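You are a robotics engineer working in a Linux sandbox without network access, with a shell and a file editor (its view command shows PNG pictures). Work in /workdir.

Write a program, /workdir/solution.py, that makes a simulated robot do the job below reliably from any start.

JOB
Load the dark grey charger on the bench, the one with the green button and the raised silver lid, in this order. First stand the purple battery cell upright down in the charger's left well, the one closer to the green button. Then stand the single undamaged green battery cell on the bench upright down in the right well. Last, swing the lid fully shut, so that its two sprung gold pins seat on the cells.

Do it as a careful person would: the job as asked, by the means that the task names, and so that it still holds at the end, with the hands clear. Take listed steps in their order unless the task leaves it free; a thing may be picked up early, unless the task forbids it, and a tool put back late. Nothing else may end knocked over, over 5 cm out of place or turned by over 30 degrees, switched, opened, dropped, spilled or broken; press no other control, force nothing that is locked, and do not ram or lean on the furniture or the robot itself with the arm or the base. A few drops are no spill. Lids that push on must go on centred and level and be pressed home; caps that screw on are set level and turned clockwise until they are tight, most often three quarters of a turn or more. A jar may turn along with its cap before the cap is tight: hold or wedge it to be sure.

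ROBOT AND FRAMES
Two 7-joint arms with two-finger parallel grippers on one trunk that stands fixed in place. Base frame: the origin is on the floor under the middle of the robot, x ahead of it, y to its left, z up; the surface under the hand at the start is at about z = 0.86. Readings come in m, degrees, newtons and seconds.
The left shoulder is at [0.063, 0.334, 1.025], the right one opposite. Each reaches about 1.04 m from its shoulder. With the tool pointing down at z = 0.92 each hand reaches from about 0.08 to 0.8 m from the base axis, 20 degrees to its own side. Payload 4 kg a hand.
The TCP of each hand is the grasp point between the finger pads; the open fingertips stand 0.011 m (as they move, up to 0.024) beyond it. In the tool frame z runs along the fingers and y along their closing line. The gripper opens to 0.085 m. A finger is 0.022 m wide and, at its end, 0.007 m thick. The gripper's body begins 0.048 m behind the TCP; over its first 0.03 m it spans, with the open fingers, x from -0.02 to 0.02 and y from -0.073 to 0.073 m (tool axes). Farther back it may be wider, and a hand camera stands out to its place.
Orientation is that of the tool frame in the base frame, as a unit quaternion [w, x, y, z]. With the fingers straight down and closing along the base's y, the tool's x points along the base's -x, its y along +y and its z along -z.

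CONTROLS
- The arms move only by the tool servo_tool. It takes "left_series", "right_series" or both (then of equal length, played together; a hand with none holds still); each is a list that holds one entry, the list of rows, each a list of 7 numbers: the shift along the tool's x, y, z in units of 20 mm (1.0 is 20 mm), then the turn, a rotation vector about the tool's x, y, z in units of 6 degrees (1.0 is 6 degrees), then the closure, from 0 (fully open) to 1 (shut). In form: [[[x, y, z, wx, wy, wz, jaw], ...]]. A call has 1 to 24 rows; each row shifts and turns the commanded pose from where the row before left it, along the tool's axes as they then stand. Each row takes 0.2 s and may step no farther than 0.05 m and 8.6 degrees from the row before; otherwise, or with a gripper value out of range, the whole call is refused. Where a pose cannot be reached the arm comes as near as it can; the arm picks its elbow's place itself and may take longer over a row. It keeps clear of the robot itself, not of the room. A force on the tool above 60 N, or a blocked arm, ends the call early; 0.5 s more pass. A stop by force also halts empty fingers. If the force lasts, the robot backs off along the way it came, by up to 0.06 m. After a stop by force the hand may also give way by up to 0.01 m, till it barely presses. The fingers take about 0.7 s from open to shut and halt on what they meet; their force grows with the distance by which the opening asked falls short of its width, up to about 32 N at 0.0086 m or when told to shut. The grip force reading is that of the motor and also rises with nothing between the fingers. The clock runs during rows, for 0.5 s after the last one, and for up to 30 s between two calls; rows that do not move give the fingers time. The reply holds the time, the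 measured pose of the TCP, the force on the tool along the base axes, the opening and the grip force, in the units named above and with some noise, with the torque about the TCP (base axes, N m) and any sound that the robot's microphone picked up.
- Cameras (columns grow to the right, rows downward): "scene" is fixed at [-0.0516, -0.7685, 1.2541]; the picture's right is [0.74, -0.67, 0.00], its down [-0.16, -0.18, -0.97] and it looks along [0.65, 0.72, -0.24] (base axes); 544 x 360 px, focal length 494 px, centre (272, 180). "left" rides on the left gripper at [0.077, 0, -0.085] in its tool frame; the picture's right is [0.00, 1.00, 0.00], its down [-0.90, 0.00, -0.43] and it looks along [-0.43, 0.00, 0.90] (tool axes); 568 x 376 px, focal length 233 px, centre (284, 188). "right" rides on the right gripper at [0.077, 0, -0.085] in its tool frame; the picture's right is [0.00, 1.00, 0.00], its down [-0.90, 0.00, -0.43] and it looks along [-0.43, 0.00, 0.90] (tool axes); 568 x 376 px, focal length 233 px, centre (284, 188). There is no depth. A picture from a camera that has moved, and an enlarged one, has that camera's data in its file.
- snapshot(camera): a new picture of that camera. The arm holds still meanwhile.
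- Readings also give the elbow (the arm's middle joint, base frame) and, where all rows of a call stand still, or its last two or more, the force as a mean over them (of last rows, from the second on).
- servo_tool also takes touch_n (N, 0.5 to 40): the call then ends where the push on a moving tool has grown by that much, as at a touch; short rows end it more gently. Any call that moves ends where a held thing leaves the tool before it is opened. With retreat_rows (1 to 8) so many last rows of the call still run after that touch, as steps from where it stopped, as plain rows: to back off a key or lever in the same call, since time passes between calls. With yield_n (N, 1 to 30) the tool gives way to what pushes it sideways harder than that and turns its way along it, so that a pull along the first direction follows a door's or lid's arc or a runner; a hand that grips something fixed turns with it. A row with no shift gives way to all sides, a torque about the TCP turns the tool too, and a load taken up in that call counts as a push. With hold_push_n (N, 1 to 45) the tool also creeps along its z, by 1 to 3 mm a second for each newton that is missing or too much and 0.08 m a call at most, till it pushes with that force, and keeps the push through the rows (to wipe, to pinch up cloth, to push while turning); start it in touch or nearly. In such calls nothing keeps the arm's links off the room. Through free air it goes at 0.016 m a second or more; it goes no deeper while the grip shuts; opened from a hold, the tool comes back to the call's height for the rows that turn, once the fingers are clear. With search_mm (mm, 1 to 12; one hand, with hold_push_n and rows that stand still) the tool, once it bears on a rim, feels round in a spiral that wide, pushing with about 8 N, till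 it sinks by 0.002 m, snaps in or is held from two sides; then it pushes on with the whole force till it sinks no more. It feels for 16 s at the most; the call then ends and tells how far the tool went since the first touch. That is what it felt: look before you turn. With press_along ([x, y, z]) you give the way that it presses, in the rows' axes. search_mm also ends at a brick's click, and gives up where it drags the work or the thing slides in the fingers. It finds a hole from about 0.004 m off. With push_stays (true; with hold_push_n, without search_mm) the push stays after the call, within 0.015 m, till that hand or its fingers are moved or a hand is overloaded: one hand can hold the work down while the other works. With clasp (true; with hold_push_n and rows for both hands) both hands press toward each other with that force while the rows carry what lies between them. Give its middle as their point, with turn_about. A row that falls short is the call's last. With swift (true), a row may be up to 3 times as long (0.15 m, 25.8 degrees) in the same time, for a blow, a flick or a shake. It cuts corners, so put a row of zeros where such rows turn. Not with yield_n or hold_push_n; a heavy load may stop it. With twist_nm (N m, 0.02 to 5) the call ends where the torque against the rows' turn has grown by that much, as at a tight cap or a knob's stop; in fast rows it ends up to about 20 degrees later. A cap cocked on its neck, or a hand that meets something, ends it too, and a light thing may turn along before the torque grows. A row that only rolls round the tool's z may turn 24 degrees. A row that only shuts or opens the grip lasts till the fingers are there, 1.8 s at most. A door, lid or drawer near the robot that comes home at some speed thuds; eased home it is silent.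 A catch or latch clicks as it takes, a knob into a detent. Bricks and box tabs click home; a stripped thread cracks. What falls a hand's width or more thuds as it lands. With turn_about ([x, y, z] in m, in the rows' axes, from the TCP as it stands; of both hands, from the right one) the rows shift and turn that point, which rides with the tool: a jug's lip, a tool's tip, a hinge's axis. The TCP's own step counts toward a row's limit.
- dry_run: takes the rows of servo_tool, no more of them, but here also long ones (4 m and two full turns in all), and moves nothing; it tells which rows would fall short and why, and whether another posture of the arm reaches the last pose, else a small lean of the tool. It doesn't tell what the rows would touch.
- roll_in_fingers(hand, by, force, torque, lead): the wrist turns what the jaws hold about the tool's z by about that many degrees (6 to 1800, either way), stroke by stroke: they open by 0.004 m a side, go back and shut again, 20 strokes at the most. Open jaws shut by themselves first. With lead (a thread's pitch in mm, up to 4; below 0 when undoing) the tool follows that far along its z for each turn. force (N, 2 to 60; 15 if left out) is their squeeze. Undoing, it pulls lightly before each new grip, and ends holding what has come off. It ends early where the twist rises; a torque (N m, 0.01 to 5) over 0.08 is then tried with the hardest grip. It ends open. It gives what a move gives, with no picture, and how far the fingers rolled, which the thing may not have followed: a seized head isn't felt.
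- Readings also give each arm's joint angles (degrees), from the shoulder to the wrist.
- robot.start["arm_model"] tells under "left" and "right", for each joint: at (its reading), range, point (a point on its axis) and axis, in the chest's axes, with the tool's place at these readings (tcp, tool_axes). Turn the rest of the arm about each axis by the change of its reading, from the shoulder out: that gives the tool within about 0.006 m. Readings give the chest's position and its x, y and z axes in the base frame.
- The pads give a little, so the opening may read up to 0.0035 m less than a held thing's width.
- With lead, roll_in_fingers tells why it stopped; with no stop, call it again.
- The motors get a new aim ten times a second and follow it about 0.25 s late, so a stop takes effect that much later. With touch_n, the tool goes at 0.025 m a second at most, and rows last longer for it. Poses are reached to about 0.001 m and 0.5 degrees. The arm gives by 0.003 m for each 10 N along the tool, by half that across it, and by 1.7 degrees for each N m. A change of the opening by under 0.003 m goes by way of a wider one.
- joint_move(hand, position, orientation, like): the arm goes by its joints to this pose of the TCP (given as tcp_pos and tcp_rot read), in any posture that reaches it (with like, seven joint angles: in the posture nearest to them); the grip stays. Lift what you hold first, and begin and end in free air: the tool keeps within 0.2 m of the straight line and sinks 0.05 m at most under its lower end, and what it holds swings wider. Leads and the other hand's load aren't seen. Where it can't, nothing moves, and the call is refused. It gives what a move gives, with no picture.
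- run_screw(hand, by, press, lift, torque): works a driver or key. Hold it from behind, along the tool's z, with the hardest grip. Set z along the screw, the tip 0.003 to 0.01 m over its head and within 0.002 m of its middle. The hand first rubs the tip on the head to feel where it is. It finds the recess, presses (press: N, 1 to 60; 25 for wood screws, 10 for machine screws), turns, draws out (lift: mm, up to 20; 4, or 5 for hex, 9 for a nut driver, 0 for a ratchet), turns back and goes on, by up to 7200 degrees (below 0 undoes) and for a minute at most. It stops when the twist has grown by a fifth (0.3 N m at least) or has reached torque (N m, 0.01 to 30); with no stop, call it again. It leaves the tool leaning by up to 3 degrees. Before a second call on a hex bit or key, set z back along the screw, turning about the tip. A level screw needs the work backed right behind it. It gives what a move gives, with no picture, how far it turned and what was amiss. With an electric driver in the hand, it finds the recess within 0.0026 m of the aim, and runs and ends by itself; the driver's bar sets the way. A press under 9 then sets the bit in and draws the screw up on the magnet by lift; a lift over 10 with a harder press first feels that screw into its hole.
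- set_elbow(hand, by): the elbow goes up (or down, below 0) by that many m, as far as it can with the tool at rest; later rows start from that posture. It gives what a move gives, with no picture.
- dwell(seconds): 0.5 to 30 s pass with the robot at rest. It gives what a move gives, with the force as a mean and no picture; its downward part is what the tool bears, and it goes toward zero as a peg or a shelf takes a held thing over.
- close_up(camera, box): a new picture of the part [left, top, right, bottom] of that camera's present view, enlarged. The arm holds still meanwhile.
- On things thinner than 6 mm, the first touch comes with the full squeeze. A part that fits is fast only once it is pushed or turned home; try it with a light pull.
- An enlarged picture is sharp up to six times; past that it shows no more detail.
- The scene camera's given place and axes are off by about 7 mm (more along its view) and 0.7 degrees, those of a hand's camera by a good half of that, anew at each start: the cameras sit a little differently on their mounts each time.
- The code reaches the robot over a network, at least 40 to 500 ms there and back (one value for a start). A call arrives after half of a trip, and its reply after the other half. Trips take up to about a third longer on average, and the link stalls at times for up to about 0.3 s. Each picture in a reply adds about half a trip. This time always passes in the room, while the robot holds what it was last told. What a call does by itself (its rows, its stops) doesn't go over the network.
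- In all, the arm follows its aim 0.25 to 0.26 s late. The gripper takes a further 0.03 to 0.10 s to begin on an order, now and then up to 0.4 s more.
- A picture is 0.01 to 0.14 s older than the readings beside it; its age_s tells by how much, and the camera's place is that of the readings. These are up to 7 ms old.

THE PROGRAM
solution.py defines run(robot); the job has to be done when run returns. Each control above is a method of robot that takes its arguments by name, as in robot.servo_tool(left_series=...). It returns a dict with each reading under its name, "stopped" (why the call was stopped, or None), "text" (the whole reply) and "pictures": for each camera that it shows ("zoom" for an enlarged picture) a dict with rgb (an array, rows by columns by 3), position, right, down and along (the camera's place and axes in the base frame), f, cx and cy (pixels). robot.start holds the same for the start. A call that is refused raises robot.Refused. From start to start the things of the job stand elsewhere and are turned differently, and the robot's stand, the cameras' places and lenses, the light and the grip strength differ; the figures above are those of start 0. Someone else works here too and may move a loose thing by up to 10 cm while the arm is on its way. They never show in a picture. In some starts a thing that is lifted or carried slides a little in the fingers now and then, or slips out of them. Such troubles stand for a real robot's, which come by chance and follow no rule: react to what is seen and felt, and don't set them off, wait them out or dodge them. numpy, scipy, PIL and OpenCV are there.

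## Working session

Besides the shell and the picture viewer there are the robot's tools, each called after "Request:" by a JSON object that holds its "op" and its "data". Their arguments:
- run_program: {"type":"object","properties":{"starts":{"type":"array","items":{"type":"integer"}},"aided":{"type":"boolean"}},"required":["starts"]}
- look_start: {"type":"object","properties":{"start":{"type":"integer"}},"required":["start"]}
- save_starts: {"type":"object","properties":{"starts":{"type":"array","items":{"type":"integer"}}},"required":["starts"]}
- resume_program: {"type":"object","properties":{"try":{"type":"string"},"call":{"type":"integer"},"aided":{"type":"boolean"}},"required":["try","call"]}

Start 0 reads:
time: 0.0
left_tcp_pos: [0.3754, 0.0243, 1.222]
left_tcp_rot: [0.0, 0.0, 1.0, 0.0]
left_contact_force: [-0.1, 0.2, -0.4]
left_wrist_torque: [0.0, 0.01, -0.01]
left_finger_gap: 0.0853
left_grip_force: 0.0
left_joint angles: [37.6, 20.8, -11.9, 48.6, 4.5, 110.9, 132.9]
left_elbow: [0.1803, 0.2452, 1.4177]
right_tcp_pos: [0.3888, -0.3796, 1.178]
right_tcp_rot: [0.0, 0.0, 1.0, 0.0]
right_contact_force: [0.0, -0.5, -0.9]
right_wrist_torque: [0.02, 0.01, 0.01]
right_finger_gap: 0.0852
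right_grip_force: 0.1
right_joint angles: [27.0, 2.4, 38.4, 80.3, -1.5, 97.8, -168.9]
right_elbow: [0.0839, -0.3264, 1.4453]
chest position: [-0.0, -0.0, 1.0248]
chest axes: [[1.0, -0.0004, 0.0], [0.0004, 1.0, 0.0], [0.0, 0.0, 1.0]]
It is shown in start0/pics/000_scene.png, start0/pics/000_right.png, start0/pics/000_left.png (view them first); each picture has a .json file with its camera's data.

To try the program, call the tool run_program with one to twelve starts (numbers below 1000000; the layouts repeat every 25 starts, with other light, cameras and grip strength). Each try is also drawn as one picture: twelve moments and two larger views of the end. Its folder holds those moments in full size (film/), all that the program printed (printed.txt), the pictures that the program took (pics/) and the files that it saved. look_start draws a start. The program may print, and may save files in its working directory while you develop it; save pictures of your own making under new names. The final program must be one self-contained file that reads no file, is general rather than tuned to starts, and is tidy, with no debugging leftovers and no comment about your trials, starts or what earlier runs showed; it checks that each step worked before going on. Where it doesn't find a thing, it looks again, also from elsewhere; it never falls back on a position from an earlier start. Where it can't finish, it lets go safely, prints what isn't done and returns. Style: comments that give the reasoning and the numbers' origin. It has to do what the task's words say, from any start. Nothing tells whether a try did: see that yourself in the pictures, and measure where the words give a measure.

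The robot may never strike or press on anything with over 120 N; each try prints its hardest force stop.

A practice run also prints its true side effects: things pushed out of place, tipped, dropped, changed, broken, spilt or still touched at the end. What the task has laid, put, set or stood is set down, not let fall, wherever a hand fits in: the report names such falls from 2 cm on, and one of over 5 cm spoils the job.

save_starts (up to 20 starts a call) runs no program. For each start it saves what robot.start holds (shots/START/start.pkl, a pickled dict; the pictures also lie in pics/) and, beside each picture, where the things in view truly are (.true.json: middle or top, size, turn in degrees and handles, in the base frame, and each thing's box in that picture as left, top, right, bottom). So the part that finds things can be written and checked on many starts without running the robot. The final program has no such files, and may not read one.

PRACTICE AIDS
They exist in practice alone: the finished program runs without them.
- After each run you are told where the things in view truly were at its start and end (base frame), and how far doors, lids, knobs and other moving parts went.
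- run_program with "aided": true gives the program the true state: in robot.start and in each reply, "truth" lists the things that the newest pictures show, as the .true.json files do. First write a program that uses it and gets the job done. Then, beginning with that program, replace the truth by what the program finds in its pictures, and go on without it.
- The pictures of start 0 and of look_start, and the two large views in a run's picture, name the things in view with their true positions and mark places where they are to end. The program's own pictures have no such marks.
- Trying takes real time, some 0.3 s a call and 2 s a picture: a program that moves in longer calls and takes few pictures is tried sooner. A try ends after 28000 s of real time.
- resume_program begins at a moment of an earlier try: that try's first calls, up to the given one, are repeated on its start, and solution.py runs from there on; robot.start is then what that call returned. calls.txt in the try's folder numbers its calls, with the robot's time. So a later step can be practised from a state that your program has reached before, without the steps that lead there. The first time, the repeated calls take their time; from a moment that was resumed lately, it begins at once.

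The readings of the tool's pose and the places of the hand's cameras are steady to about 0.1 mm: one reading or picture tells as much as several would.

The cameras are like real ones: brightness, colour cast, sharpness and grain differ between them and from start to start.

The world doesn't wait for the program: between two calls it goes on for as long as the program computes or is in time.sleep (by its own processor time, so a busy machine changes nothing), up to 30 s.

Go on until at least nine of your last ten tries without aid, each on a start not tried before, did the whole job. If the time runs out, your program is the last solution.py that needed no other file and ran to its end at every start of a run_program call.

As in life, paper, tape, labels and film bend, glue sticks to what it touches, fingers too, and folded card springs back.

```bash
cd /workdir; ls -laR . | head -50; cat start0/pics/*.json; nproc; free -g; python3 -c "import cv2, scipy, numpy; print(cv2.__version__, scipy.__version__, numpy.__version__)"
```

```text
.:
total 16
drwxr-xr-x  4 agent agent 4096 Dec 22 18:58 .
drwxr-xr-x 22 root  root  4096 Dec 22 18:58 ..
drwxr-xr-x  2 agent agent 4096 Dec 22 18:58 pics
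drwxr-xr-x  3 agent agent 4096 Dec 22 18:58 start0

./pics:
total 8
drwxr-xr-x 2 agent agent 4096 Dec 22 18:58 .
drwxr-xr-x 4 agent agent 4096 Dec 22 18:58 ..

./start0:
total 12
drwxr-xr-x 3 agent agent 4096 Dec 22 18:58 .
drwxr-xr-x 4 agent agent 4096 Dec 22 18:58 ..
drwxr-xr-x 2 agent agent 4096 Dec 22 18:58 pics

./start0/pics:
total 876
drwxr-xr-x 2 agent agent   4096 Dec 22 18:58 .
drwxr-xr-x 3 agent agent   4096 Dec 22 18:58 ..
-rw-r--r-- 1 agent agent    192 Jan  1  1970 000_left.json
-rw-r--r-- 1 agent agent 277175 Jan  1  1970 000_left.png
-rw-r--r-- 1 agent agent    192 Jan  1  1970 000_right.json
-rw-r--r-- 1 agent agent 272153 Jan  1  1970 000_right.png
-rw-r--r-- 1 agent agent    200 Jan  1  1970 000_scene.json
-rw-r--r-- 1 agent agent 319744 Jan  1  1970 000_scene.png
{"position": [0.2983, 0.024, 1.3064], "right": [0.001, 1.0, 0.0008], "down": [0.9028, -0.0013, 0.4301], "along": [0.4301, 0.0003, -0.9028], "f": 232.9, "cx": 284.0, "cy": 188.0, "age_s": 0.03}{"position": [0.3127, -0.3796, 1.263], "right": [0.001, 1.0, 0.0014], "down": [0.903, -0.0015, 0.4297], "along": [0.4297, 0.0009, -0.903], "f": 232.9, "cx": 284.0, "cy": 188.0, "age_s": 0.039}{"position": [-0.0516, -0.7685, 1.2541], "right": [0.7401, -0.6725, 0.0], "down": [-0.1612, -0.1774, -0.9708], "along": [0.6529, 0.7185, -0.2397], "f": 494.5, "cx": 272.0, "cy": 180.0, "age_s": 0.018}2
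               total        used        free      shared  buff/cache   available
Mem:               3           0           3           0           0           3
Swap:              0           0           0
4.12.0 1.16.1 2.3.5
```

View /workdir/start0/pics/000_scene.png

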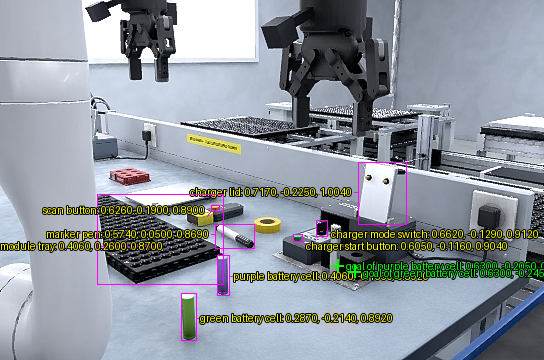

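View /workdir/start0/pics/000_right.png

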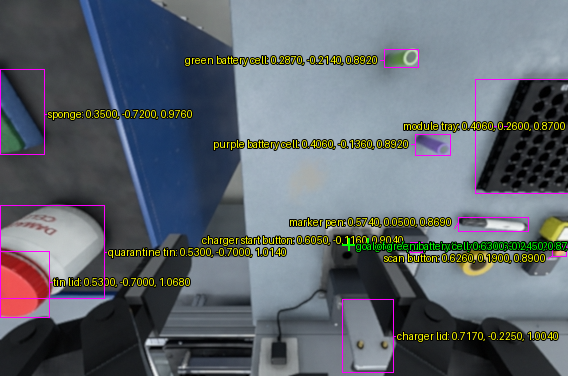

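View /workdir/start0/pics/000_left.png

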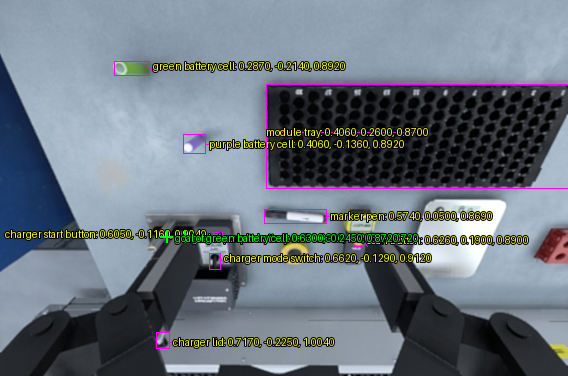

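Request:
{"op": "save_starts", "data": {"starts": [0,1,2,3,4,5,6,7,8,9,10,11,12]}}

```text
shots/0: start.pkl, pics/000_scene.true.json, pics/000_right.true.json, pics/000_left.true.json
shots/1: start.pkl, pics/000_scene.true.json, pics/000_right.true.json, pics/000_left.true.json
shots/2: start.pkl, pics/000_scene.true.json, pics/000_right.true.json, pics/000_left.true.json
shots/3: start.pkl, pics/000_scene.true.json, pics/000_right.true.json, pics/000_left.true.json
shots/4: start.pkl, pics/000_scene.true.json, pics/000_right.true.json, pics/000_left.true.json
shots/5: start.pkl, pics/000_scene.true.json, pics/000_right.true.json, pics/000_left.true.json
shots/6: start.pkl, pics/000_scene.true.json, pics/000_right.true.json, pics/000_left.true.json
shots/7: start.pkl, pics/000_scene.true.json, pics/000_right.true.json, pics/000_left.true.json
shots/8: start.pkl, pics/000_scene.true.json, pics/000_right.true.json, pics/000_left.true.json
shots/9: start.pkl, pics/000_scene.true.json, pics/000_right.true.json, pics/000_left.true.json
shots/10: start.pkl, pics/000_scene.true.json, pics/000_right.true.json, pics/000_left.true.json
shots/11: start.pkl, pics/000_scene.true.json, pics/000_right.true.json, pics/000_left.true.json
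shots/12: start.pkl, pics/000_scene.true.json, pics/000_right.true.json, pics/000_left.true.json
```

Request:
{"op": "look_start", "data": {"start": 1}}

```text
time: 0.0
left_tcp_pos: [0.3532, 0.1293, 1.1968]
left_tcp_rot: [0.0, 0.0, 1.0, 0.0]
left_contact_force: [-0.4, -0.3, 1.0]
left_wrist_torque: [0.0, -0.05, 0.0]
left_finger_gap: 0.0853
left_grip_force: 0.0
left_joint angles: [33.1, 6.5, -1.2, 71.9, 0.1, 101.6, 145.7]
left_elbow: [0.1021, 0.3103, 1.4436]
right_tcp_pos: [0.3926, -0.2396, 1.1808]
right_tcp_rot: [0.001, 0.001, 1.0, 0.001]
right_contact_force: [-0.1, -0.4, 0.1]
right_wrist_torque: [-0.01, -0.03, 0.01]
right_finger_gap: 0.0852
right_grip_force: 0.0
right_joint angles: [-37.1, 11.9, -66.5, 75.6, 11.1, 99.3, 152.9]
right_elbow: [0.1188, -0.3853, 1.4347]
chest position: [-0.0, -0.0001, 1.0248]
chest axes: [[1.0, -0.0004, 0.0], [0.0004, 1.0, 0.0], [0.0, 0.0, 1.0]]
pictures: runs/002_start1/pics/000_scene.png, runs/002_start1/pics/000_right.png, runs/002_start1/pics/000_left.png
```

```bash
cd /workdir; cat shots/0/pics/000_scene.true.json; echo; cat shots/0/pics/000_right.true.json; echo; python3 -c "
import pickle
s=pickle.load(open('shots/0/start.pkl','rb'))
for k,v in s.items():
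    if k=='pictures':
        for c,p in v.items(): print(c,{a:(b if a!='rgb' else b.shape) for a,b in p.items()})
    else: print(k,v)
"
```

```text
{"time_s": 0.0, "things": [{"name": "purple battery cell", "centre": [0.406, -0.136, 0.892], "size": [0.018, 0.018, 0.065], "yaw": 25.0, "tilt": 0, "foot_top_z": [0.86, 0.925], "box": [217, 255, 229, 295]}, {"name": "left charger well", "top": [0.63, -0.205, 0.872], "size": [0.019, 0.019], "yaw": 180.0}, {"name": "green battery cell", "centre": [0.287, -0.214, 0.892], "size": [0.018, 0.018, 0.065], "yaw": -109.0, "tilt": 0, "foot_top_z": [0.86, 0.925], "box": [181, 293, 196, 340]}, {"name": "right charger well", "top": [0.63, -0.245, 0.872], "size": [0.019, 0.019], "yaw": 180.0}, {"name": "charger lid", "centre": [0.717, -0.225, 1.004], "handles": [[0.753, -0.225, 1.038]], "moves": "turns", "axis": [0.0, 1.0, 0.0], "pivot": [0.704, -0.225, 0.951], "now": 100.0, "shut_open": [0.0, 100.0], "box": [358, 162, 406, 224]}, {"name": "tin lid", "centre": [0.53, -0.7, 1.068], "size": [0.093, 0.092, 0.023], "yaw": -90.0, "tilt": 0, "foot_top_z": [1.056, 1.079]}, {"name": "quarantine tin", "centre": [0.53, -0.7, 1.014], "size": [0.1, 0.1, 0.108], "yaw": -90.0, "tilt": 0, "foot_top_z": [0.96, 1.068]}, {"name": "sponge", "centre": [0.35, -0.72, 0.976], "corners": [[0.311, -0.757, 0.963], [0.399, -0.742, 0.963], [0.389, -0.683, 0.963], [0.301, -0.698, 0.977]], "top_z": 0.992}, {"name": "marker pen", "centre": [0.574, 0.05, 0.869], "size": [0.135, 0.02, 0.018], "yaw": -96.0, "tilt": 0, "foot_top_z": [0.86, 0.878], "box": [215, 224, 254, 248]}, {"name": "charger start button", "centre": [0.605, -0.116, 0.904], "handles": [[0.605, -0.116, 0.908]], "moves": "slides", "axis": [0.0, 0.0, -1.0], "now": -0.0, "shut_open": [0.0, 0.004], "box": [293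, 234, 302, 241]}, {"name": "module tray", "centre": [0.406, 0.26, 0.87], "size": [0.192, 0.534, 0.02], "yaw": 180.0, "tilt": 0, "foot_top_z": [0.86, 0.88], "box": [97, 194, 223, 284]}, {"name": "scan button", "centre": [0.626, 0.19, 0.89], "handles": [[0.626, 0.19, 0.894]], "moves": "slides", "axis": [0.0, 0.0, -1.0], "now": -0.0, "shut_open": [0.0, 0.004], "box": [211, 205, 219, 211]}, {"name": "charger mode switch", "centre": [0.662, -0.129, 0.912], "handles": [[0.662, -0.129, 0.918]], "moves": "turns", "axis": [0.0, 0.0, -1.0], "pivot": [0.662, -0.129, 0.9], "now": 0.0, "shut_open": [-60.0, 60.0], "box": [316, 220, 327, 236]}]}
{"time_s": 0.0, "things": [{"name": "purple battery cell", "centre": [0.406, -0.136, 0.892], "size": [0.018, 0.018, 0.065], "yaw": 25.0, "tilt": 0, "foot_top_z": [0.86, 0.925], "box": [415, 134, 450, 155]}, {"name": "left charger well", "top": [0.63, -0.205, 0.872], "size": [0.019, 0.019], "yaw": 180.0}, {"name": "green battery cell", "centre": [0.287, -0.214, 0.892], "size": [0.018, 0.018, 0.065], "yaw": -109.0, "tilt": 0, "foot_top_z": [0.86, 0.925], "box": [384, 49, 418, 67]}, {"name": "right charger well", "top": [0.63, -0.245, 0.872], "size": [0.019, 0.019], "yaw": 180.0}, {"name": "charger lid", "centre": [0.717, -0.225, 1.004], "handles": [[0.753, -0.225, 1.038]], "moves": "turns", "axis": [0.0, 1.0, 0.0], "pivot": [0.704, -0.225, 0.951], "now": 100.0, "shut_open": [0.0, 100.0], "box": [342, 299, 393, 372]}, {"name": "tin lid", "centre": [0.53, -0.7, 1.068], "size": [0.093, 0.092, 0.023], "yaw": -90.0, "tilt": 0, "foot_top_z": [1.056, 1.079], "box": [0, 251, 49, 317]}, {"name": "quarantine tin", "centre": [0.53, -0.7, 1.014], "size": [0.1, 0.1, 0.108], "yaw": -90.0, "tilt": 0, "foot_top_z": [0.96, 1.068], "box": [0, 205, 104, 298]}, {"name":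 "sponge", "centre": [0.35, -0.72, 0.976], "corners": [[0.311, -0.757, 0.963], [0.399, -0.742, 0.963], [0.389, -0.683, 0.963], [0.301, -0.698, 0.977]], "top_z": 0.992, "box": [0, 69, 44, 154]}, {"name": "marker pen", "centre": [0.574, 0.05, 0.869], "size": [0.135, 0.02, 0.018], "yaw": -96.0, "tilt": 0, "foot_top_z": [0.86, 0.878], "box": [458, 217, 528, 231]}, {"name": "charger start button", "centre": [0.605, -0.116, 0.904], "handles": [[0.605, -0.116, 0.908]], "moves": "slides", "axis": [0.0, 0.0, -1.0], "now": -0.0, "shut_open": [0.0, 0.004], "box": [410, 242, 422, 252]}, {"name": "module tray", "centre": [0.406, 0.26, 0.87], "size": [0.192, 0.534, 0.02], "yaw": 180.0, "tilt": 0, "foot_top_z": [0.86, 0.88], "box": [475, 79, 568, 193]}, {"name": "scan button", "centre": [0.626, 0.19, 0.89], "handles": [[0.626, 0.19, 0.894]], "moves": "slides", "axis": [0.0, 0.0, -1.0], "now": -0.0, "shut_open": [0.0, 0.004], "box": [552, 246, 566, 256]}, {"name": "charger mode switch", "centre": [0.662, -0.129, 0.912], "handles": [[0.662, -0.129, 0.918]], "moves": "turns", "axis": [0.0, 0.0, -1.0], "pivot": [0.662, -0.129, 0.9], "now": 0.0, "shut_open": [-60.0, 60.0]}]}
stopped None
text time: 0.0
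left_tcp_pos: [0.3754, 0.0243, 1.222]
left_tcp_rot: [0.0, 0.0, 1.0, 0.0]
left_contact_force: [-0.1, 0.2, -0.4]
left_wrist_torque: [0.0, 0.01, -0.01]
left_finger_gap: 0.0853
left_grip_force: 0.0
left_joint angles: [37.6, 20.8, -11.9, 48.6, 4.5, 110.9, 132.9]
left_elbow: [0.1803, 0.2452, 1.4177]
right_tcp_pos: [0.3888, -0.3796, 1.178]
right_tcp_rot: [0.0, 0.0, 1.0, 0.0]
right_contact_force: [0.0, -0.5, -0.9]
right_wrist_torque: [0.02, 0.01, 0.01]
right_finger_gap: 0.0852
right_grip_force: 0.1
right_joint angles: [27.0, 2.4, 38.4, 80.3, -1.5, 97.8, -168.9]
right_elbow: [0.0839, -0.3264, 1.4453]
chest position: [-0.0, -0.0, 1.0248]
chest axes: [[1.0, -0.0004, 0.0], [0.0004, 1.0, 0.0], [0.0, 0.0, 1.0]]
time 0.0
left_tcp_pos [0.3754, 0.0243, 1.222]
left_tcp_rot [0.0, 0.0, 1.0, 0.0]
left_contact_force [-0.1, 0.2, -0.4]
left_wrist_torque [0.0, 0.01, -0.01]
left_finger_gap 0.0853
left_grip_force 0.0
left_joint angles [37.6, 20.8, -11.9, 48.6, 4.5, 110.9, 132.9]
left_elbow [0.1803, 0.2452, 1.4177]
right_tcp_pos [0.3888, -0.3796, 1.178]
right_tcp_rot [0.0, 0.0, 1.0, 0.0]
right_contact_force [0.0, -0.5, -0.9]
right_wrist_torque [0.02, 0.01, 0.01]
right_finger_gap 0.0852
right_grip_force 0.1
right_joint angles [27.0, 2.4, 38.4, 80.3, -1.5, 97.8, -168.9]
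right_elbow [0.0839, -0.3264, 1.4453]
chest position [-0.0, -0.0, 1.0248]
chest axes [[1.0, -0.0004, 0.0], [0.0004, 1.0, 0.0], [0.0, 0.0, 1.0]]
scene {'position': array([-0.0516, -0.7685,  1.2541]), 'right': array([ 0.7401, -0.6725,  0.    ]), 'down': array([-0.1612, -0.1774, -0.9708]), 'along': array([ 0.6529,  0.7185, -0.2397]), 'f': 494.5, 'cx': 272.0, 'cy': 180.0, 'age_s': 0.018, 'rgb': (360, 544, 3)}
right {'position': array([ 0.3127, -0.3796,  1.263 ]), 'right': array([0.001 , 1.    , 0.0014]), 'down': array([ 0.903 , -0.0015,  0.4297]), 'along': array([ 4.297e-01,  9.000e-04, -9.030e-01]), 'f': 232.9, 'cx': 284.0, 'cy': 188.0, 'age_s': 0.039, 'rgb': (376, 568, 3)}
left {'position': array([0.2983, 0.024 , 1.3064]), 'right': array([1.e-03, 1.e+00, 8.e-04]), 'down': array([ 0.9028, -0.0013,  0.4301]), 'along': array([ 4.301e-01,  3.000e-04, -9.028e-01]), 'f': 232.9, 'cx': 284.0, 'cy': 188.0, 'age_s': 0.03, 'rgb': (376, 568, 3)}
arm_model {'left': {'at': [37.59, 20.78, -11.91, 48.65, 4.5, 110.92, 132.88], 'range': [[-175.0, 175.0], [-126.0, 126.0], [-175.0, 175.0], [2.0, 145.0], [-175.0, 175.0], [-117.0, 117.0], [-175.0, 175.0]], 'point': [[0.06, 0.33, -0.1284], [0.0633, 0.3343, 0.0], [0.1263, 0.2938, 0.1967], [0.1807, 0.244, 0.3939], [0.3083, 0.0971, 0.4687], [0.3755, 0.0245, 0.5066], [0.3754, 0.0244, 0.3391]], 'axis': [[0.0, 0.0, -1.0], [0.61, 0.7924, 0.0], [0.2812, -0.2164, 0.9349], [0.7498, 0.6576, -0.0733], [0.6354, -0.6847, 0.3571], [0.733, 0.6802, 0.0], [0.0001, 0.0, -1.0]], 'slides': [False, False, False, False, False, False, False], 'tcp': [0.3754, 0.0244, 0.1971], 'tool_axes': [[-1.0, 0.0003, -0.0001], [0.0003, 1.0, 0.0], [0.0001, 0.0, -1.0]]}, 'right': {'at': [27.02, 2.38, 38.36, 80.33, -1.53, 97.83, -168.91], 'range': [[-175.0, 175.0], [-126.0, 126.0], [-175.0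, 175.0], [2.0, 145.0], [-175.0, 175.0], [-117.0, 117.0], [-175.0, 175.0]], 'point': [[0.06, -0.33, -0.1284], [0.0624, -0.3348, 0.0], [0.0731, -0.3365, 0.2102], [0.0821, -0.3263, 0.4202], [0.286, -0.3598, 0.4484], [0.389, -0.3799, 0.4628], [0.389, -0.3796, 0.2953]], 'axis': [[0.0, 0.0, 1.0], [-0.4543, 0.8908, 0.0], [-0.0369, -0.0188, -0.9991], [0.1961, 0.9802, -0.0257], [-0.9722, 0.1909, -0.1359], [0.1926, 0.9813, 0.0007], [0.0003, -0.0007, 1.0]], 'slides': [False, False, False, False, False, False, False], 'tcp': [0.389, -0.3795, 0.1533], 'tool_axes': [[-1.0, 0.0003, 0.0003], [0.0003, 1.0, 0.0007], [-0.0003, 0.0007, -1.0]]}}
```

View /workdir/runs/002_start1/pics/000_scene.png

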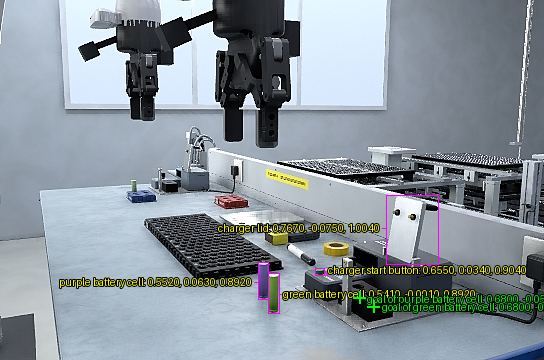

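View /workdir/runs/002_start1/pics/000_right.png

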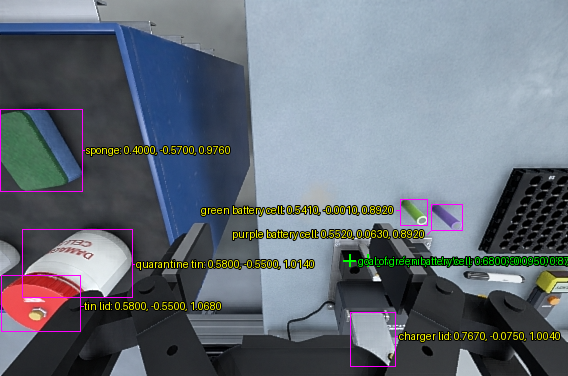

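```bash
cd /workdir; cat > summ.py <<'E'
import json,glob,pickle,sys,os
for s in sorted(int(os.path.basename(d)) for d in glob.glob('shots/*')):
    T={}
    for c in ('scene','right','left'):
        for t in json.load(open(f'shots/{s}/pics/000_{c}.true.json'))['things']:
            T.setdefault(t['name'],t)
    st=pickle.load(open(f'shots/{s}/start.pkl','rb'))
    g=lambda n,k='centre': T[n][k] if n in T else None
    print(s,'P',g('purple battery cell'),g('purple battery cell','tilt'),'G',g('green battery cell'),g('green battery cell','tilt'),'LW',g('left charger well','top'),'RW',g('right charger well','top'),g('right charger well','yaw'),'piv',g('charger lid','pivot'),g('charger lid','now'), 'L',st['left_tcp_pos'],'R',st['right_tcp_pos'], st['pictures']['scene']['position'],st['pictures']['right']['f'],st['pictures']['left']['f'])
    print('    ',[n for n in T if n not in ('purple battery cell','green battery cell','left charger well','right charger well','charger lid','charger start button','charger mode switch','scan button')], g('marker pen'), g('module tray'))
E
python3 summ.py
python3 - <<'E'
from PIL import Image
import glob
for cam in ('scene','right','left'):
    ims=[Image.open(f'/workdir/shots/{s}/pics/000_{cam}.png') for s in range(12)]
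    w,h=ims[0].size
    M=Image.new('RGB',(w*3,h*4))
    for i,im in enumerate(ims): M.paste(im,((i%3)*w,(i//3)*h))
    M.save(f'/workdir/pics/m_{cam}.png')
E
```

```text
0 P [0.406, -0.136, 0.892] 0 G [0.287, -0.214, 0.892] 0 LW [0.63, -0.205, 0.872] RW [0.63, -0.245, 0.872] 180.0 piv [0.704, -0.225, 0.951] 100.0 L [0.3754, 0.0243, 1.222] R [0.3888, -0.3796, 1.178] [-0.0516 -0.7685  1.2541] 232.9 232.9
     ['tin lid', 'quarantine tin', 'sponge', 'marker pen', 'module tray'] [0.574, 0.05, 0.869] [0.406, 0.26, 0.87]
1 P [0.552, 0.063, 0.892] 0 G [0.541, -0.001, 0.892] 0 LW [0.68, -0.055, 0.872] RW [0.68, -0.095, 0.872] 180.0 piv [0.754, -0.075, 0.951] 100.0 L [0.3532, 0.1293, 1.1968] R [0.3926, -0.2396, 1.1808] [ 0.1897 -0.7173  1.199 ] 232.9 232.9
     ['tin lid', 'sponge', 'quarantine tin'] None None
2 P [0.587, 0.061, 0.892] 0 G [0.36, -0.047, 0.892] 0 LW [0.68, -0.055, 0.872] RW [0.68, -0.095, 0.872] 180.0 piv [0.754, -0.075, 0.951] 100.0 L [0.3508, 0.1355, 1.1543] R [0.3224, -0.1935, 1.2287] [ 1.2519 -0.8871  1.2802] 232.9 232.9
     ['marker pen', 'module tray'] [0.637, 0.2, 0.869] [0.469, 0.41, 0.87]
3 P [0.52, -0.054, 0.892] 0 G [0.502, -0.143, 0.892] 0 LW [0.68, -0.105, 0.872] RW [0.68, -0.145, 0.872] 180.0 piv [0.754, -0.125, 0.951] 100.0 L [0.4563, 0.0568, 1.1541] R [0.3153, -0.2054, 1.2127] [-0.1971 -0.8175  1.5139] 232.9 232.9
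     ['marker pen'] [0.73, 0.223, 0.869] None
4 P [0.521, 0.14, 0.892] 0 G [0.476, -0.099, 0.892] 0 LW [0.68, -0.055, 0.872] RW [0.68, -0.095, 0.872] 180.0 piv [0.754, -0.075, 0.951] 100.0 L [0.3588, 0.1129, 1.1542] R [0.421, -0.1842, 1.1543] [ 0.0994 -0.6464  1.228 ] 232.9 232.9
     ['tin lid', 'sponge', 'quarantine tin'] None None
5 P [0.429, 0.044, 0.892] 0 G [0.434, -0.116, 0.892] 0 LW [0.63, -0.105, 0.872] RW [0.63, -0.145, 0.872] 180.0 piv [0.704, -0.125, 0.951] 100.0 L [0.3682, 0.0768, 1.1544] R [0.3871, -0.2486, 1.1782] [ 0.9346 -0.6714  1.3452] 232.9 232.9
     ['tin lid', 'quarantine tin', 'sponge'] None None
6 P [0.446, -0.005, 0.892] 0 G [0.535, -0.226, 0.892] 0 LW [0.63, -0.105, 0.872] RW [0.63, -0.145, 0.872] 180.0 piv [0.704, -0.125, 0.951] 100.0 L [0.3705, 0.0641, 1.1543] R [0.3763, -0.2647, 1.1541] [ 0.0857 -1.13    1.367 ] 232.9 232.9
     ['tin lid', 'quarantine tin', 'sponge', 'marker pen'] [0.68, 0.197, 0.869] None
7 P [0.498, 0.026, 0.892] 0 G [0.332, -0.068, 0.892] 0 LW [0.68, -0.055, 0.872] RW [0.68, -0.095, 0.872] 180.0 piv [0.754, -0.075, 0.951] 100.0 L [0.3524, 0.1315, 1.1762] R [0.388, -0.2466, 1.1895] [ 0.1393 -0.6824  1.3662] 232.9 232.9
     ['tin lid', 'sponge', 'quarantine tin'] None None
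8 P [0.611, -0.044, 0.892] 0 G [0.554, -0.165, 0.892] 0 LW [0.68, -0.055, 0.872] RW [0.68, -0.095, 0.872] -180.0 piv [0.754, -0.075, 0.951] 100.0 L [0.3621, 0.1016, 1.1541] R [0.4011, -0.2248, 1.1542] [ 0.5089 -0.7786  1.3457] 232.9 232.9
     ['tin lid', 'sponge', 'quarantine tin', 'marker pen'] [0.69, 0.2, 0.869] None
9 P [0.666, 0.115, 0.892] 0 G [0.625, -0.061, 0.892] 0 LW [0.73, -0.055, 0.872] RW [0.73, -0.095, 0.872] 180.0 piv [0.804, -0.075, 0.951] 100.0 L [0.328, 0.5538, 1.1543] R [0.3269, -0.1861, 1.2337] [-0.1037 -0.8125  1.442 ] 232.9 232.9
     ['module tray'] None [0.562, 0.41, 0.87]
10 P [0.496, 0.123, 0.892] 0 G [0.579, -0.123, 0.892] 0 LW [0.73, -0.055, 0.872] RW [0.73, -0.095, 0.872] 180.0 piv [0.804, -0.075, 0.951] 100.0 L [0.3629, 0.0982, 1.195] R [0.3913, -0.2422, 1.1814] [ 1.033  -0.6405  1.3583] 232.9 232.9
     ['sponge', 'tin lid', 'quarantine tin'] None None
11 P [0.421, 0.072, 0.892] 0 G [0.466, -0.185, 0.892] 0 LW [0.63, -0.105, 0.872] RW [0.63, -0.145, 0.872] 180.0 piv [0.704, -0.125, 0.951] 100.0 L [0.3637, 0.0961, 1.1542] R [0.305, -0.2201, 1.243] [ 0.1191 -0.7418  1.3135] 232.9 232.9
     [] None None
12 P [0.435, 0.142, 0.892] 0 G [0.357, 0.041, 0.892] 0 LW [0.68, -0.005, 0.872] RW [0.68, -0.045, 0.872] 180.0 piv [0.754, -0.025, 0.951] 100.0 L [0.4252, 0.1756, 1.1544] R [0.3544, -0.1257, 1.1542] [ 1.2728 -0.7874  1.3906] 232.9 232.9
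     ['sponge', 'tin lid'] None None
```

View /workdir/pics/m_scene.png

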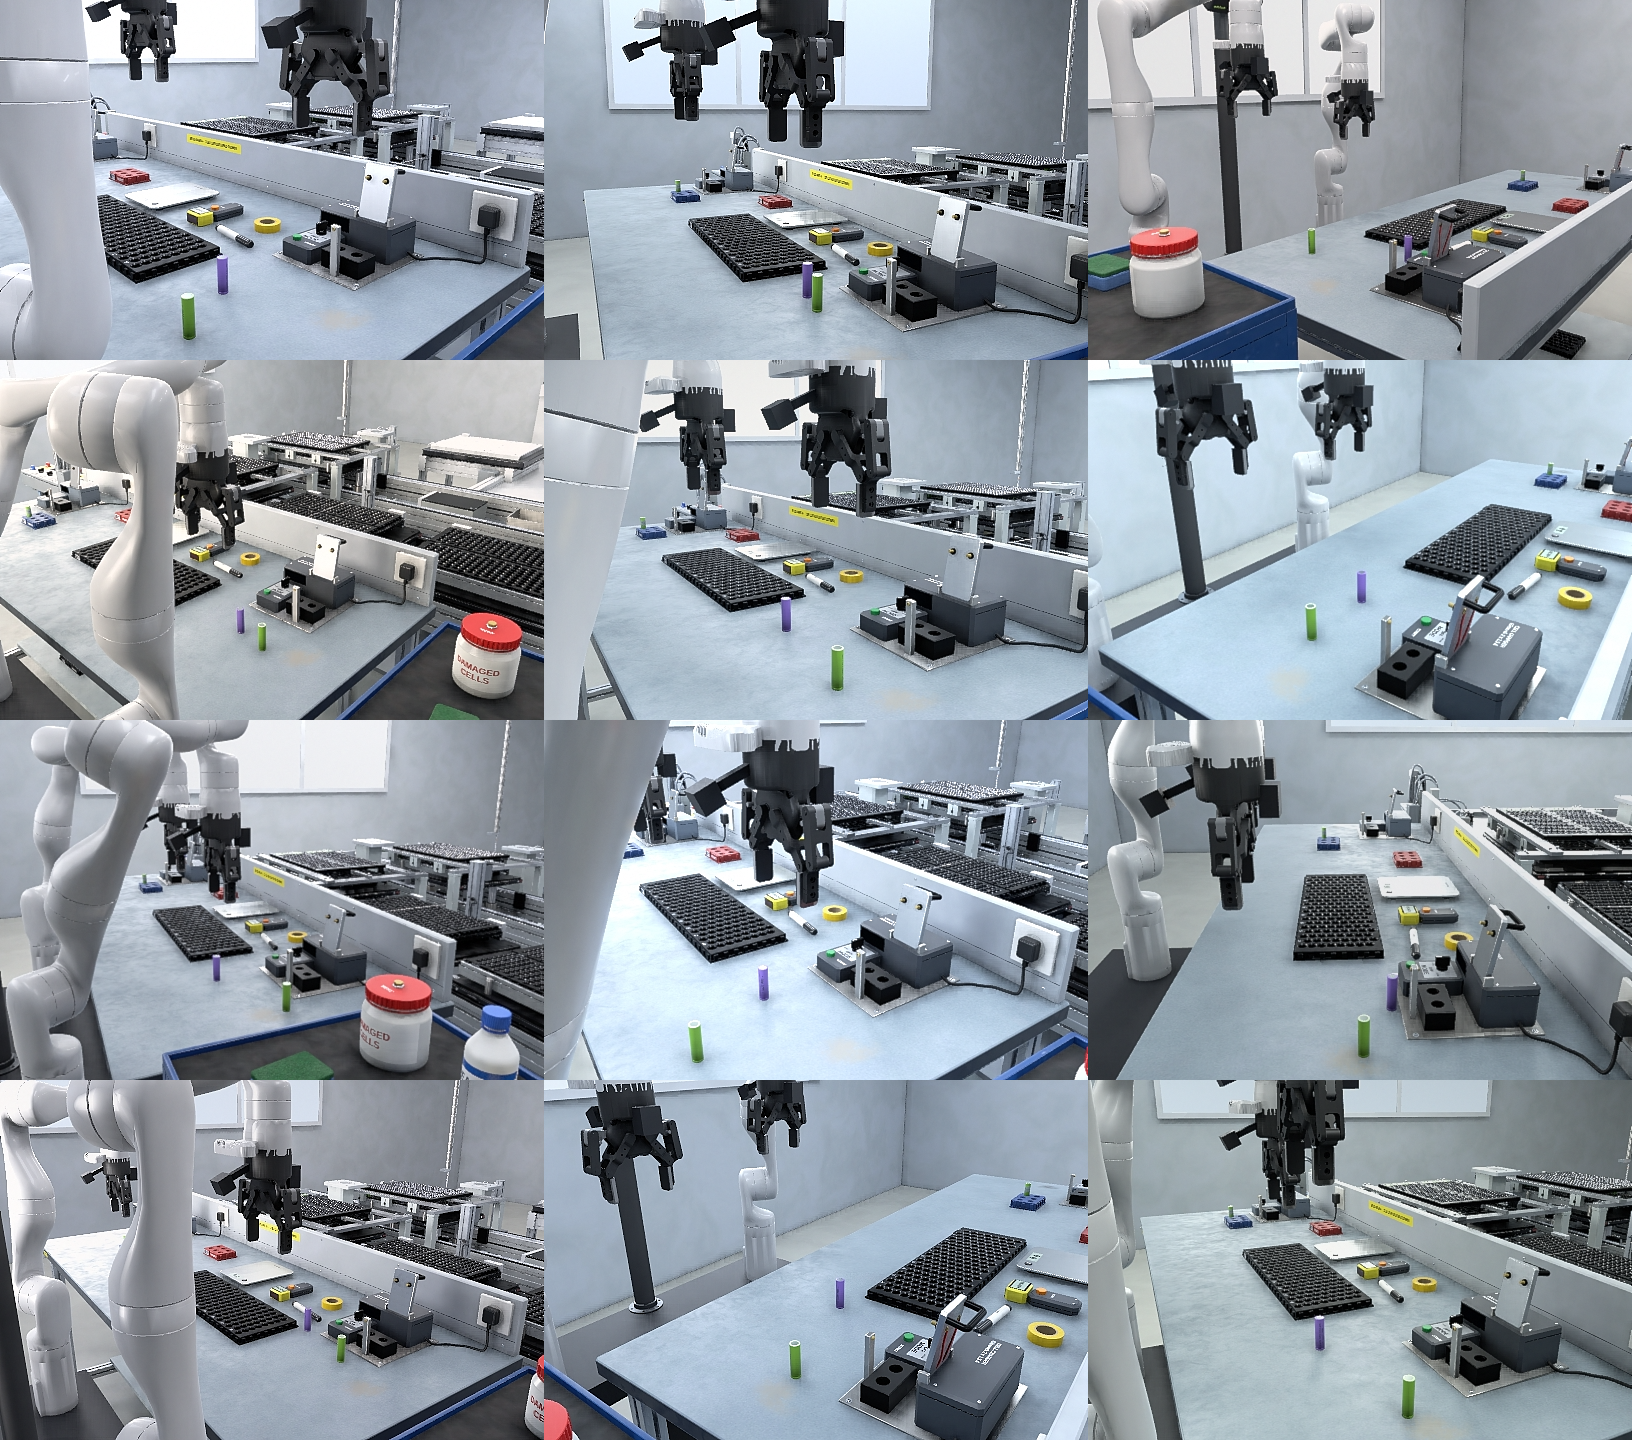

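View /workdir/pics/m_right.png

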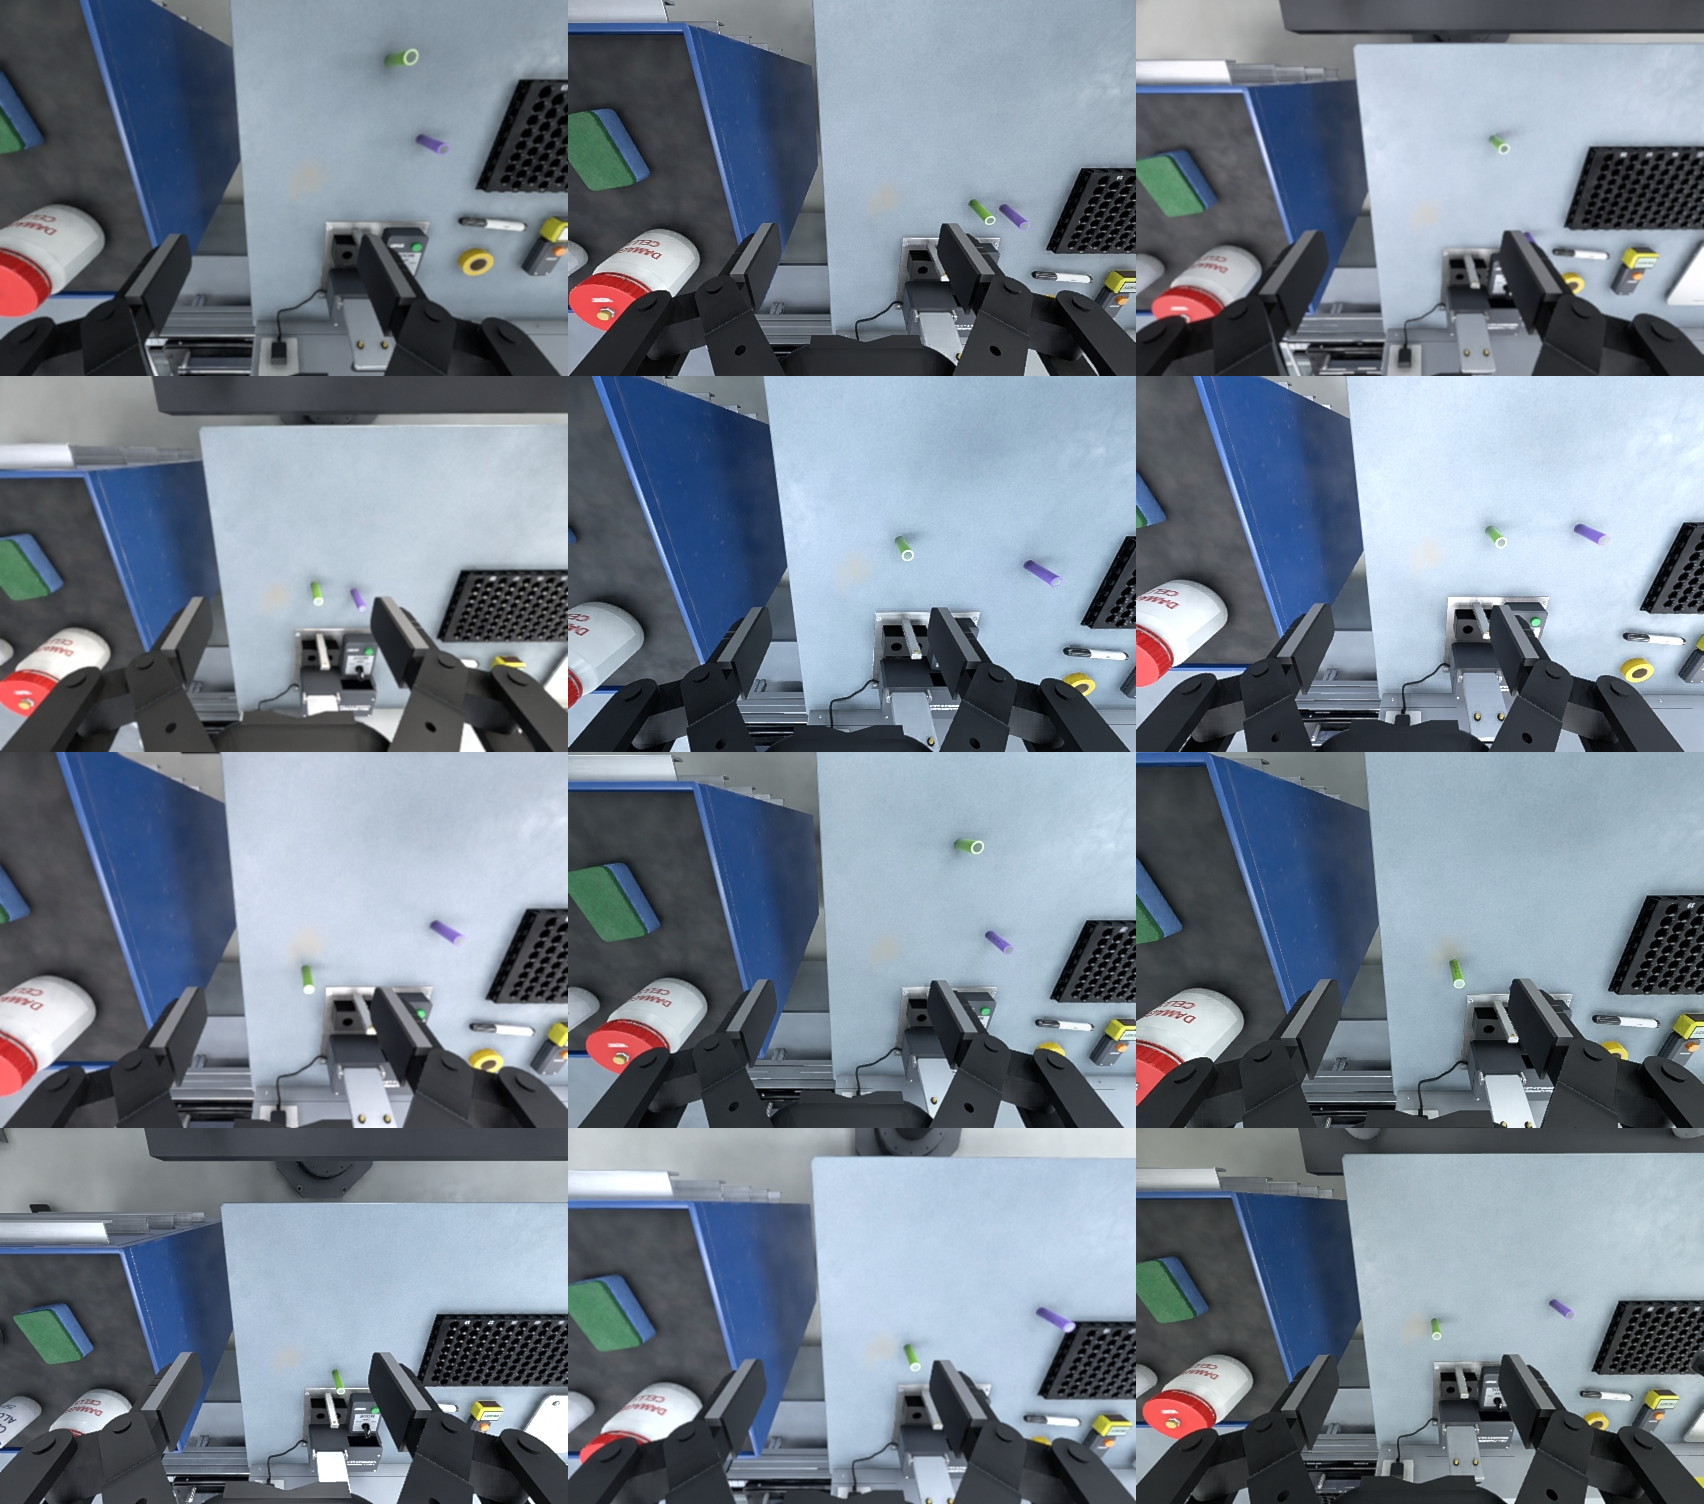

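```bash
cd /workdir; cat > lib0.py <<'E'
import numpy as np, pickle, cv2
from scipy.spatial.transform import Rotation as Rot
def quat_R(q): return Rot.from_quat([q[1],q[2],q[3],q[0]]).as_matrix()
DOWN=np.diag([-1.,1,-1])
def orient(yaw=0,pitch=0,roll=0):
    return Rot.from_euler('z',yaw,degrees=True).as_matrix()@Rot.from_euler('y',pitch,degrees=True).as_matrix()@Rot.from_euler('x',roll,degrees=True).as_matrix()@DOWN
class Arm:
    def __init__(s,robot,hand):
        s.r=robot; s.h=hand; s.last=robot.start; s.jaw=0.
    @property
    def p(s): return np.array(s.last[s.h+'_tcp_pos'])
    @property
    def R(s): return quat_R(s.last[s.h+'_tcp_rot'])
    def rows(s,p,R,step=0.04,jaw=None):
        jaw=s.jaw if jaw is None else jaw
        p0,R0=s.p,s.R
        rv=Rot.from_matrix(R0.T@R).as_rotvec()
        n=max(1,int(np.ceil(max(np.linalg.norm(p-p0)/step,np.degrees(np.linalg.norm(rv))/8))))
        out=[]
        for i in range(n):
            Ri=R0@Rot.from_rotvec(rv*i/n).as_matrix()
            out.append([*(Ri.T@(p-p0)/n/0.02),*(np.degrees(rv)/n/6),jaw])
        return [[float(v) for v in r] for r in out]
    def go(s,p,R=None,step=0.04,jaw=None,**kw):
        R=s.R if R is None else R
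        if jaw is not None: s.jaw=jaw
        rows=s.rows(np.array(p,float),R,step)
        for i in range(0,len(rows),24):
            s.last=s.r.servo_tool(**{s.h+'_series':[rows[i:i+24]]},**kw)
            if s.last['stopped']: break
        return s.last
E
cat lib0.py > solution.py; cat >> solution.py <<'E'
def run(robot):
    T={t['name']:t for t in robot.start['truth']}
    W=(np.array(T['left charger well']['top'])+T['right charger well']['top'])/2
    a=Arm(robot,'right'); l=Arm(robot,'left')
    l.go([0.35,0.35,1.2],DOWN)
    shots=[]
    def snap(tag):
        r=robot.snapshot(camera='right'); shots.append((tag,r)); return r
    r=a.go([W[0]-0.05,W[1],1.12],DOWN); print(r['text']); print(r.keys(), r['pictures'].keys())
    r=snap('a'); print(r['text'])
    r=robot.close_up(camera='right',box=[184,100,384,300]); shots.append(('az',r)); print(r['text'], {k:(v if k!='rgb' else v.shape) for k,v in r['pictures']['zoom'].items()})
    r=a.go([W[0],W[1],1.0],DOWN); print(r['text'])
    snap('b')
    r=robot.close_up(camera='right',box=[214,120,354,260]); shots.append(('bz',r))
    r=a.go([W[0],W[1],1.12],DOWN)
    r=a.go([W[0]+0.03,W[1]-0.06,1.12],orient(90,0)); print(r['text'])
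    r=a.go([W[0]+0.03,W[1]-0.12,1.02],orient(90,-35)); print(r['text'])
    snap('c')
    r=robot.close_up(camera='right',box=[134,50,434,350]); shots.append(('cz',r))
    r=robot.close_up(camera='scene',box=[270,150,430,300]); shots.append(('sz',r))
    pickle.dump(shots,open('explore.pkl','wb'))
E
```

```text
(no output)
```

Request:
{"op": "run_program", "data": {"starts": [0], "aided": true}}

```text
start 0: the program ran to its end; ended at 15 s after 13 calls; force stops 0; side effects: none; picture: runs/003_start0/film.png
truly, at the start (base frame, m): purple battery cell middle [0.406, -0.136, 0.892], turned 25.0 degrees; left charger well top [0.63, -0.205, 0.872], turned 180.0 degrees; green battery cell middle [0.287, -0.214, 0.892], turned -109.0 degrees; right charger well top [0.63, -0.245, 0.872], turned 180.0 degrees; charger lid middle [0.717, -0.225, 1.004], turned to 100.0 degrees (shut 0.0, open 100.0); tin lid middle [0.53, -0.7, 1.068], turned -90.0 degrees; quarantine tin middle [0.53, -0.7, 1.014], turned -90.0 degrees; sponge middle [0.35, -0.72, 0.976]; marker pen middle [0.574, 0.05, 0.869], turned -96.0 degrees; charger start button middle [0.605, -0.116, 0.904], slid to -0.0 (shut 0.0, open 0.004); module tray middle [0.406, 0.26, 0.87], turned 180.0 degrees; scan button middle [0.626, 0.19, 0.89], slid to -0.0 (shut 0.0, open 0.004); charger mode switch middle [0.662, -0.129, 0.912], turned to 0.0 degrees (shut -60.0, open 60.0)
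truly, at the end (base frame, m): purple battery cell middle [0.406, -0.136, 0.892], turned 25.0 degrees; left charger well top [0.63, -0.205, 0.872], turned 180.0 degrees; green battery cell middle [0.287, -0.214, 0.892], turned -109.0 degrees; right charger well top [0.63, -0.245, 0.872], turned 180.0 degrees; charger lid middle [0.717, -0.225, 1.004], turned to 100.0 degrees (shut 0.0, open 100.0); charger right contact pin middle [0.706, -0.245, 1.026], slid to -0.0 (shut 0.0, open 0.004); charger left contact pin middle [0.706, -0.205, 1.026], slid to -0.0 (shut 0.0, open 0.004); cell charger plug middle [0.866, -0.38, 0.955], turned -90.0 degrees; cell charger cord middle [0.82, -0.338, 0.875]; charger mode switch middle [0.662, -0.129, 0.912], turned to 0.0 degrees (shut -60.0, open 60.0); charger start button middle [0.605, -0.116, 0.904], slid to -0.0 (shut 0.0, open 0.004); module tray middle [0.406, 0.26, 0.87], turned 180.0 degrees; kitchen scale tare button middle [0.553, 0.355, 0.879], slid to -0.0 (shut 0.0, open 0.002); insulating tape middle [0.674, 0.05, 0.869], turned 180.0 degrees; marker pen middle [0.574, 0.05, 0.869], turned -96.0 degrees; kitchen scale middle [0.639, 0.41, 0.869], turned -90.0 degrees
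truly, parts that move: charger lid turns from 0 (shut) to 100 (open) degrees: 100 at the start, 100 to 100 on the way, 100 at the end; charger start button slides from 0 (shut) to 4 (open) mm: -0 at the start, -0 to -0 on the way, -0 at the end; scan button slides from 0 (shut) to 4 (open) mm: -0 at the start, -0 to -0 on the way, -0 at the end; charger mode switch turns from -60 (shut) to 60 (open) degrees: 0 at the start, 0 to 0 on the way, 0 at the end; kitchen scale tare button slides from 0 (shut) to 2 (open) mm: -0 at the start, -0 to -0 on the way, -0 at the end; charger left contact pin slides from 0 (shut) to 4 (open) mm: -0 at the start, -0 to -0 on the way, -0 at the end; charger right contact pin slides from 0 (shut) to 4 (open) mm: -0 at the start, -0 to -0 on the way, -0 at the end
long': array([ 4.291e-01,  1.000e-04, -9.033e-01]), 'f': 437.9, 'cx': 284.0, 'cy': 165.4, 'age_s': 0.017, 'rgb': (376, 568, 3)}
time: 7.8
left_tcp_pos: [0.3505, 0.3513, 1.1984]
left_tcp_rot: [0.0, 0.0, 1.0, 0.0]
left_contact_force: [1.0, 0.9, 0.0]
left_wrist_torque: [-0.03, -0.03, -0.01]
left_finger_gap: 0.0853
left_grip_force: 0.0
left_joint angles: [65.8, -8.4, 59.6, 82.2, 7.4, 102.0, 175.1]
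left_elbow: [0.0444, 0.3838, 1.4408]
right_tcp_pos: [0.6289, -0.2255, 1.0021]
right_tcp_rot: [0.0, 0.0, 1.0, 0.003]
right_contact_force: [-0.1, 0.1, 1.2]
right_wrist_torque: [-0.03, -0.03, 0.0]
right_finger_gap: 0.0852
right_grip_force: 0.0
right_joint angles: [29.9, 43.4, 45.6, 59.1, -29.8, 87.8, -172.1]
right_elbow: [0.3156, -0.1895, 1.3272]
right joints allow a turn about the tool's z of: [10.0, -360.0]
chest position: [-0.0001, -0.0, 1.0248]
chest axes: [[1.0, 0.0, 0.0001], [0.0, 1.0, 0.0], [-0.0001, 0.0, 1.0]]
time: 12.3
left_tcp_pos: [0.3507, 0.3513, 1.1983]
left_tcp_rot: [0.0, 0.0, 1.0, 0.0]
left_contact_force: [0.6, 0.3, -0.8]
left_wrist_torque: [-0.04, 0.03, 0.02]
left_finger_gap: 0.0853
left_grip_force: 0.0
left_joint angles: [65.8, -8.4, 59.6, 82.2, 7.4, 102.0, 175.1]
left_elbow: [0.0442, 0.383, 1.4413]
right_tcp_pos: [0.6615, -0.2844, 1.121]
right_tcp_rot: [0.001, 0.709, -0.705, -0.001]
right_contact_force: [0.0, 0.3, -0.1]
right_wrist_torque: [0.01, -0.02, 0.03]
right_finger_gap: 0.0852
right_grip_force: 0.0
right_joint angles: [10.1, 49.5, 38.5, 17.6, -31.8, 116.3, -87.7]
right_elbow: [0.3794, -0.2786, 1.2971]
right joints allow a turn about the tool's z of: [90.0, -270.0]
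chest position: [-0.0, -0.0, 1.0248]
chest axes: [[1.0, 0.0, -0.0001], [0.0, 1.0, 0.0], [0.0001, 0.0, 1.0]]
time: 14.6
left_tcp_pos: [0.3506, 0.3513, 1.1984]
left_tcp_rot: [0.0, 0.0, 1.0, 0.0]
left_contact_force: [0.4, -1.1, 0.0]
left_wrist_torque: [-0.05, -0.02, 0.03]
left_finger_gap: 0.0853
left_grip_force: 0.1
left_joint angles: [65.8, -8.4, 59.6, 82.2, 7.4, 102.0, 175.1]
left_elbow: [0.0442, 0.383, 1.4413]
right_tcp_pos: [0.6615, -0.3448, 1.0202]
right_tcp_rot: [0.214, -0.673, 0.675, 0.214]
right_contact_force: [0.0, -0.3, -0.7]
right_wrist_torque: [-0.01, -0.03, 0.03]
right_finger_gap: 0.0852
right_grip_force: 0.1
right_joint angles: [-8.1, 50.2, 27.7, 46.6, -52.5, 103.0, -65.1]
right_elbow: [0.383, -0.3804, 1.2936]
right joints allow a turn about the tool's z of: [110.0, -250.0]
chest position: [-0.0, -0.0, 1.0248]
chest axes: [[1.0, 0.0, 0.0], [0.0, 1.0, 0.0], [0.0, 0.0, 1.0]]
```

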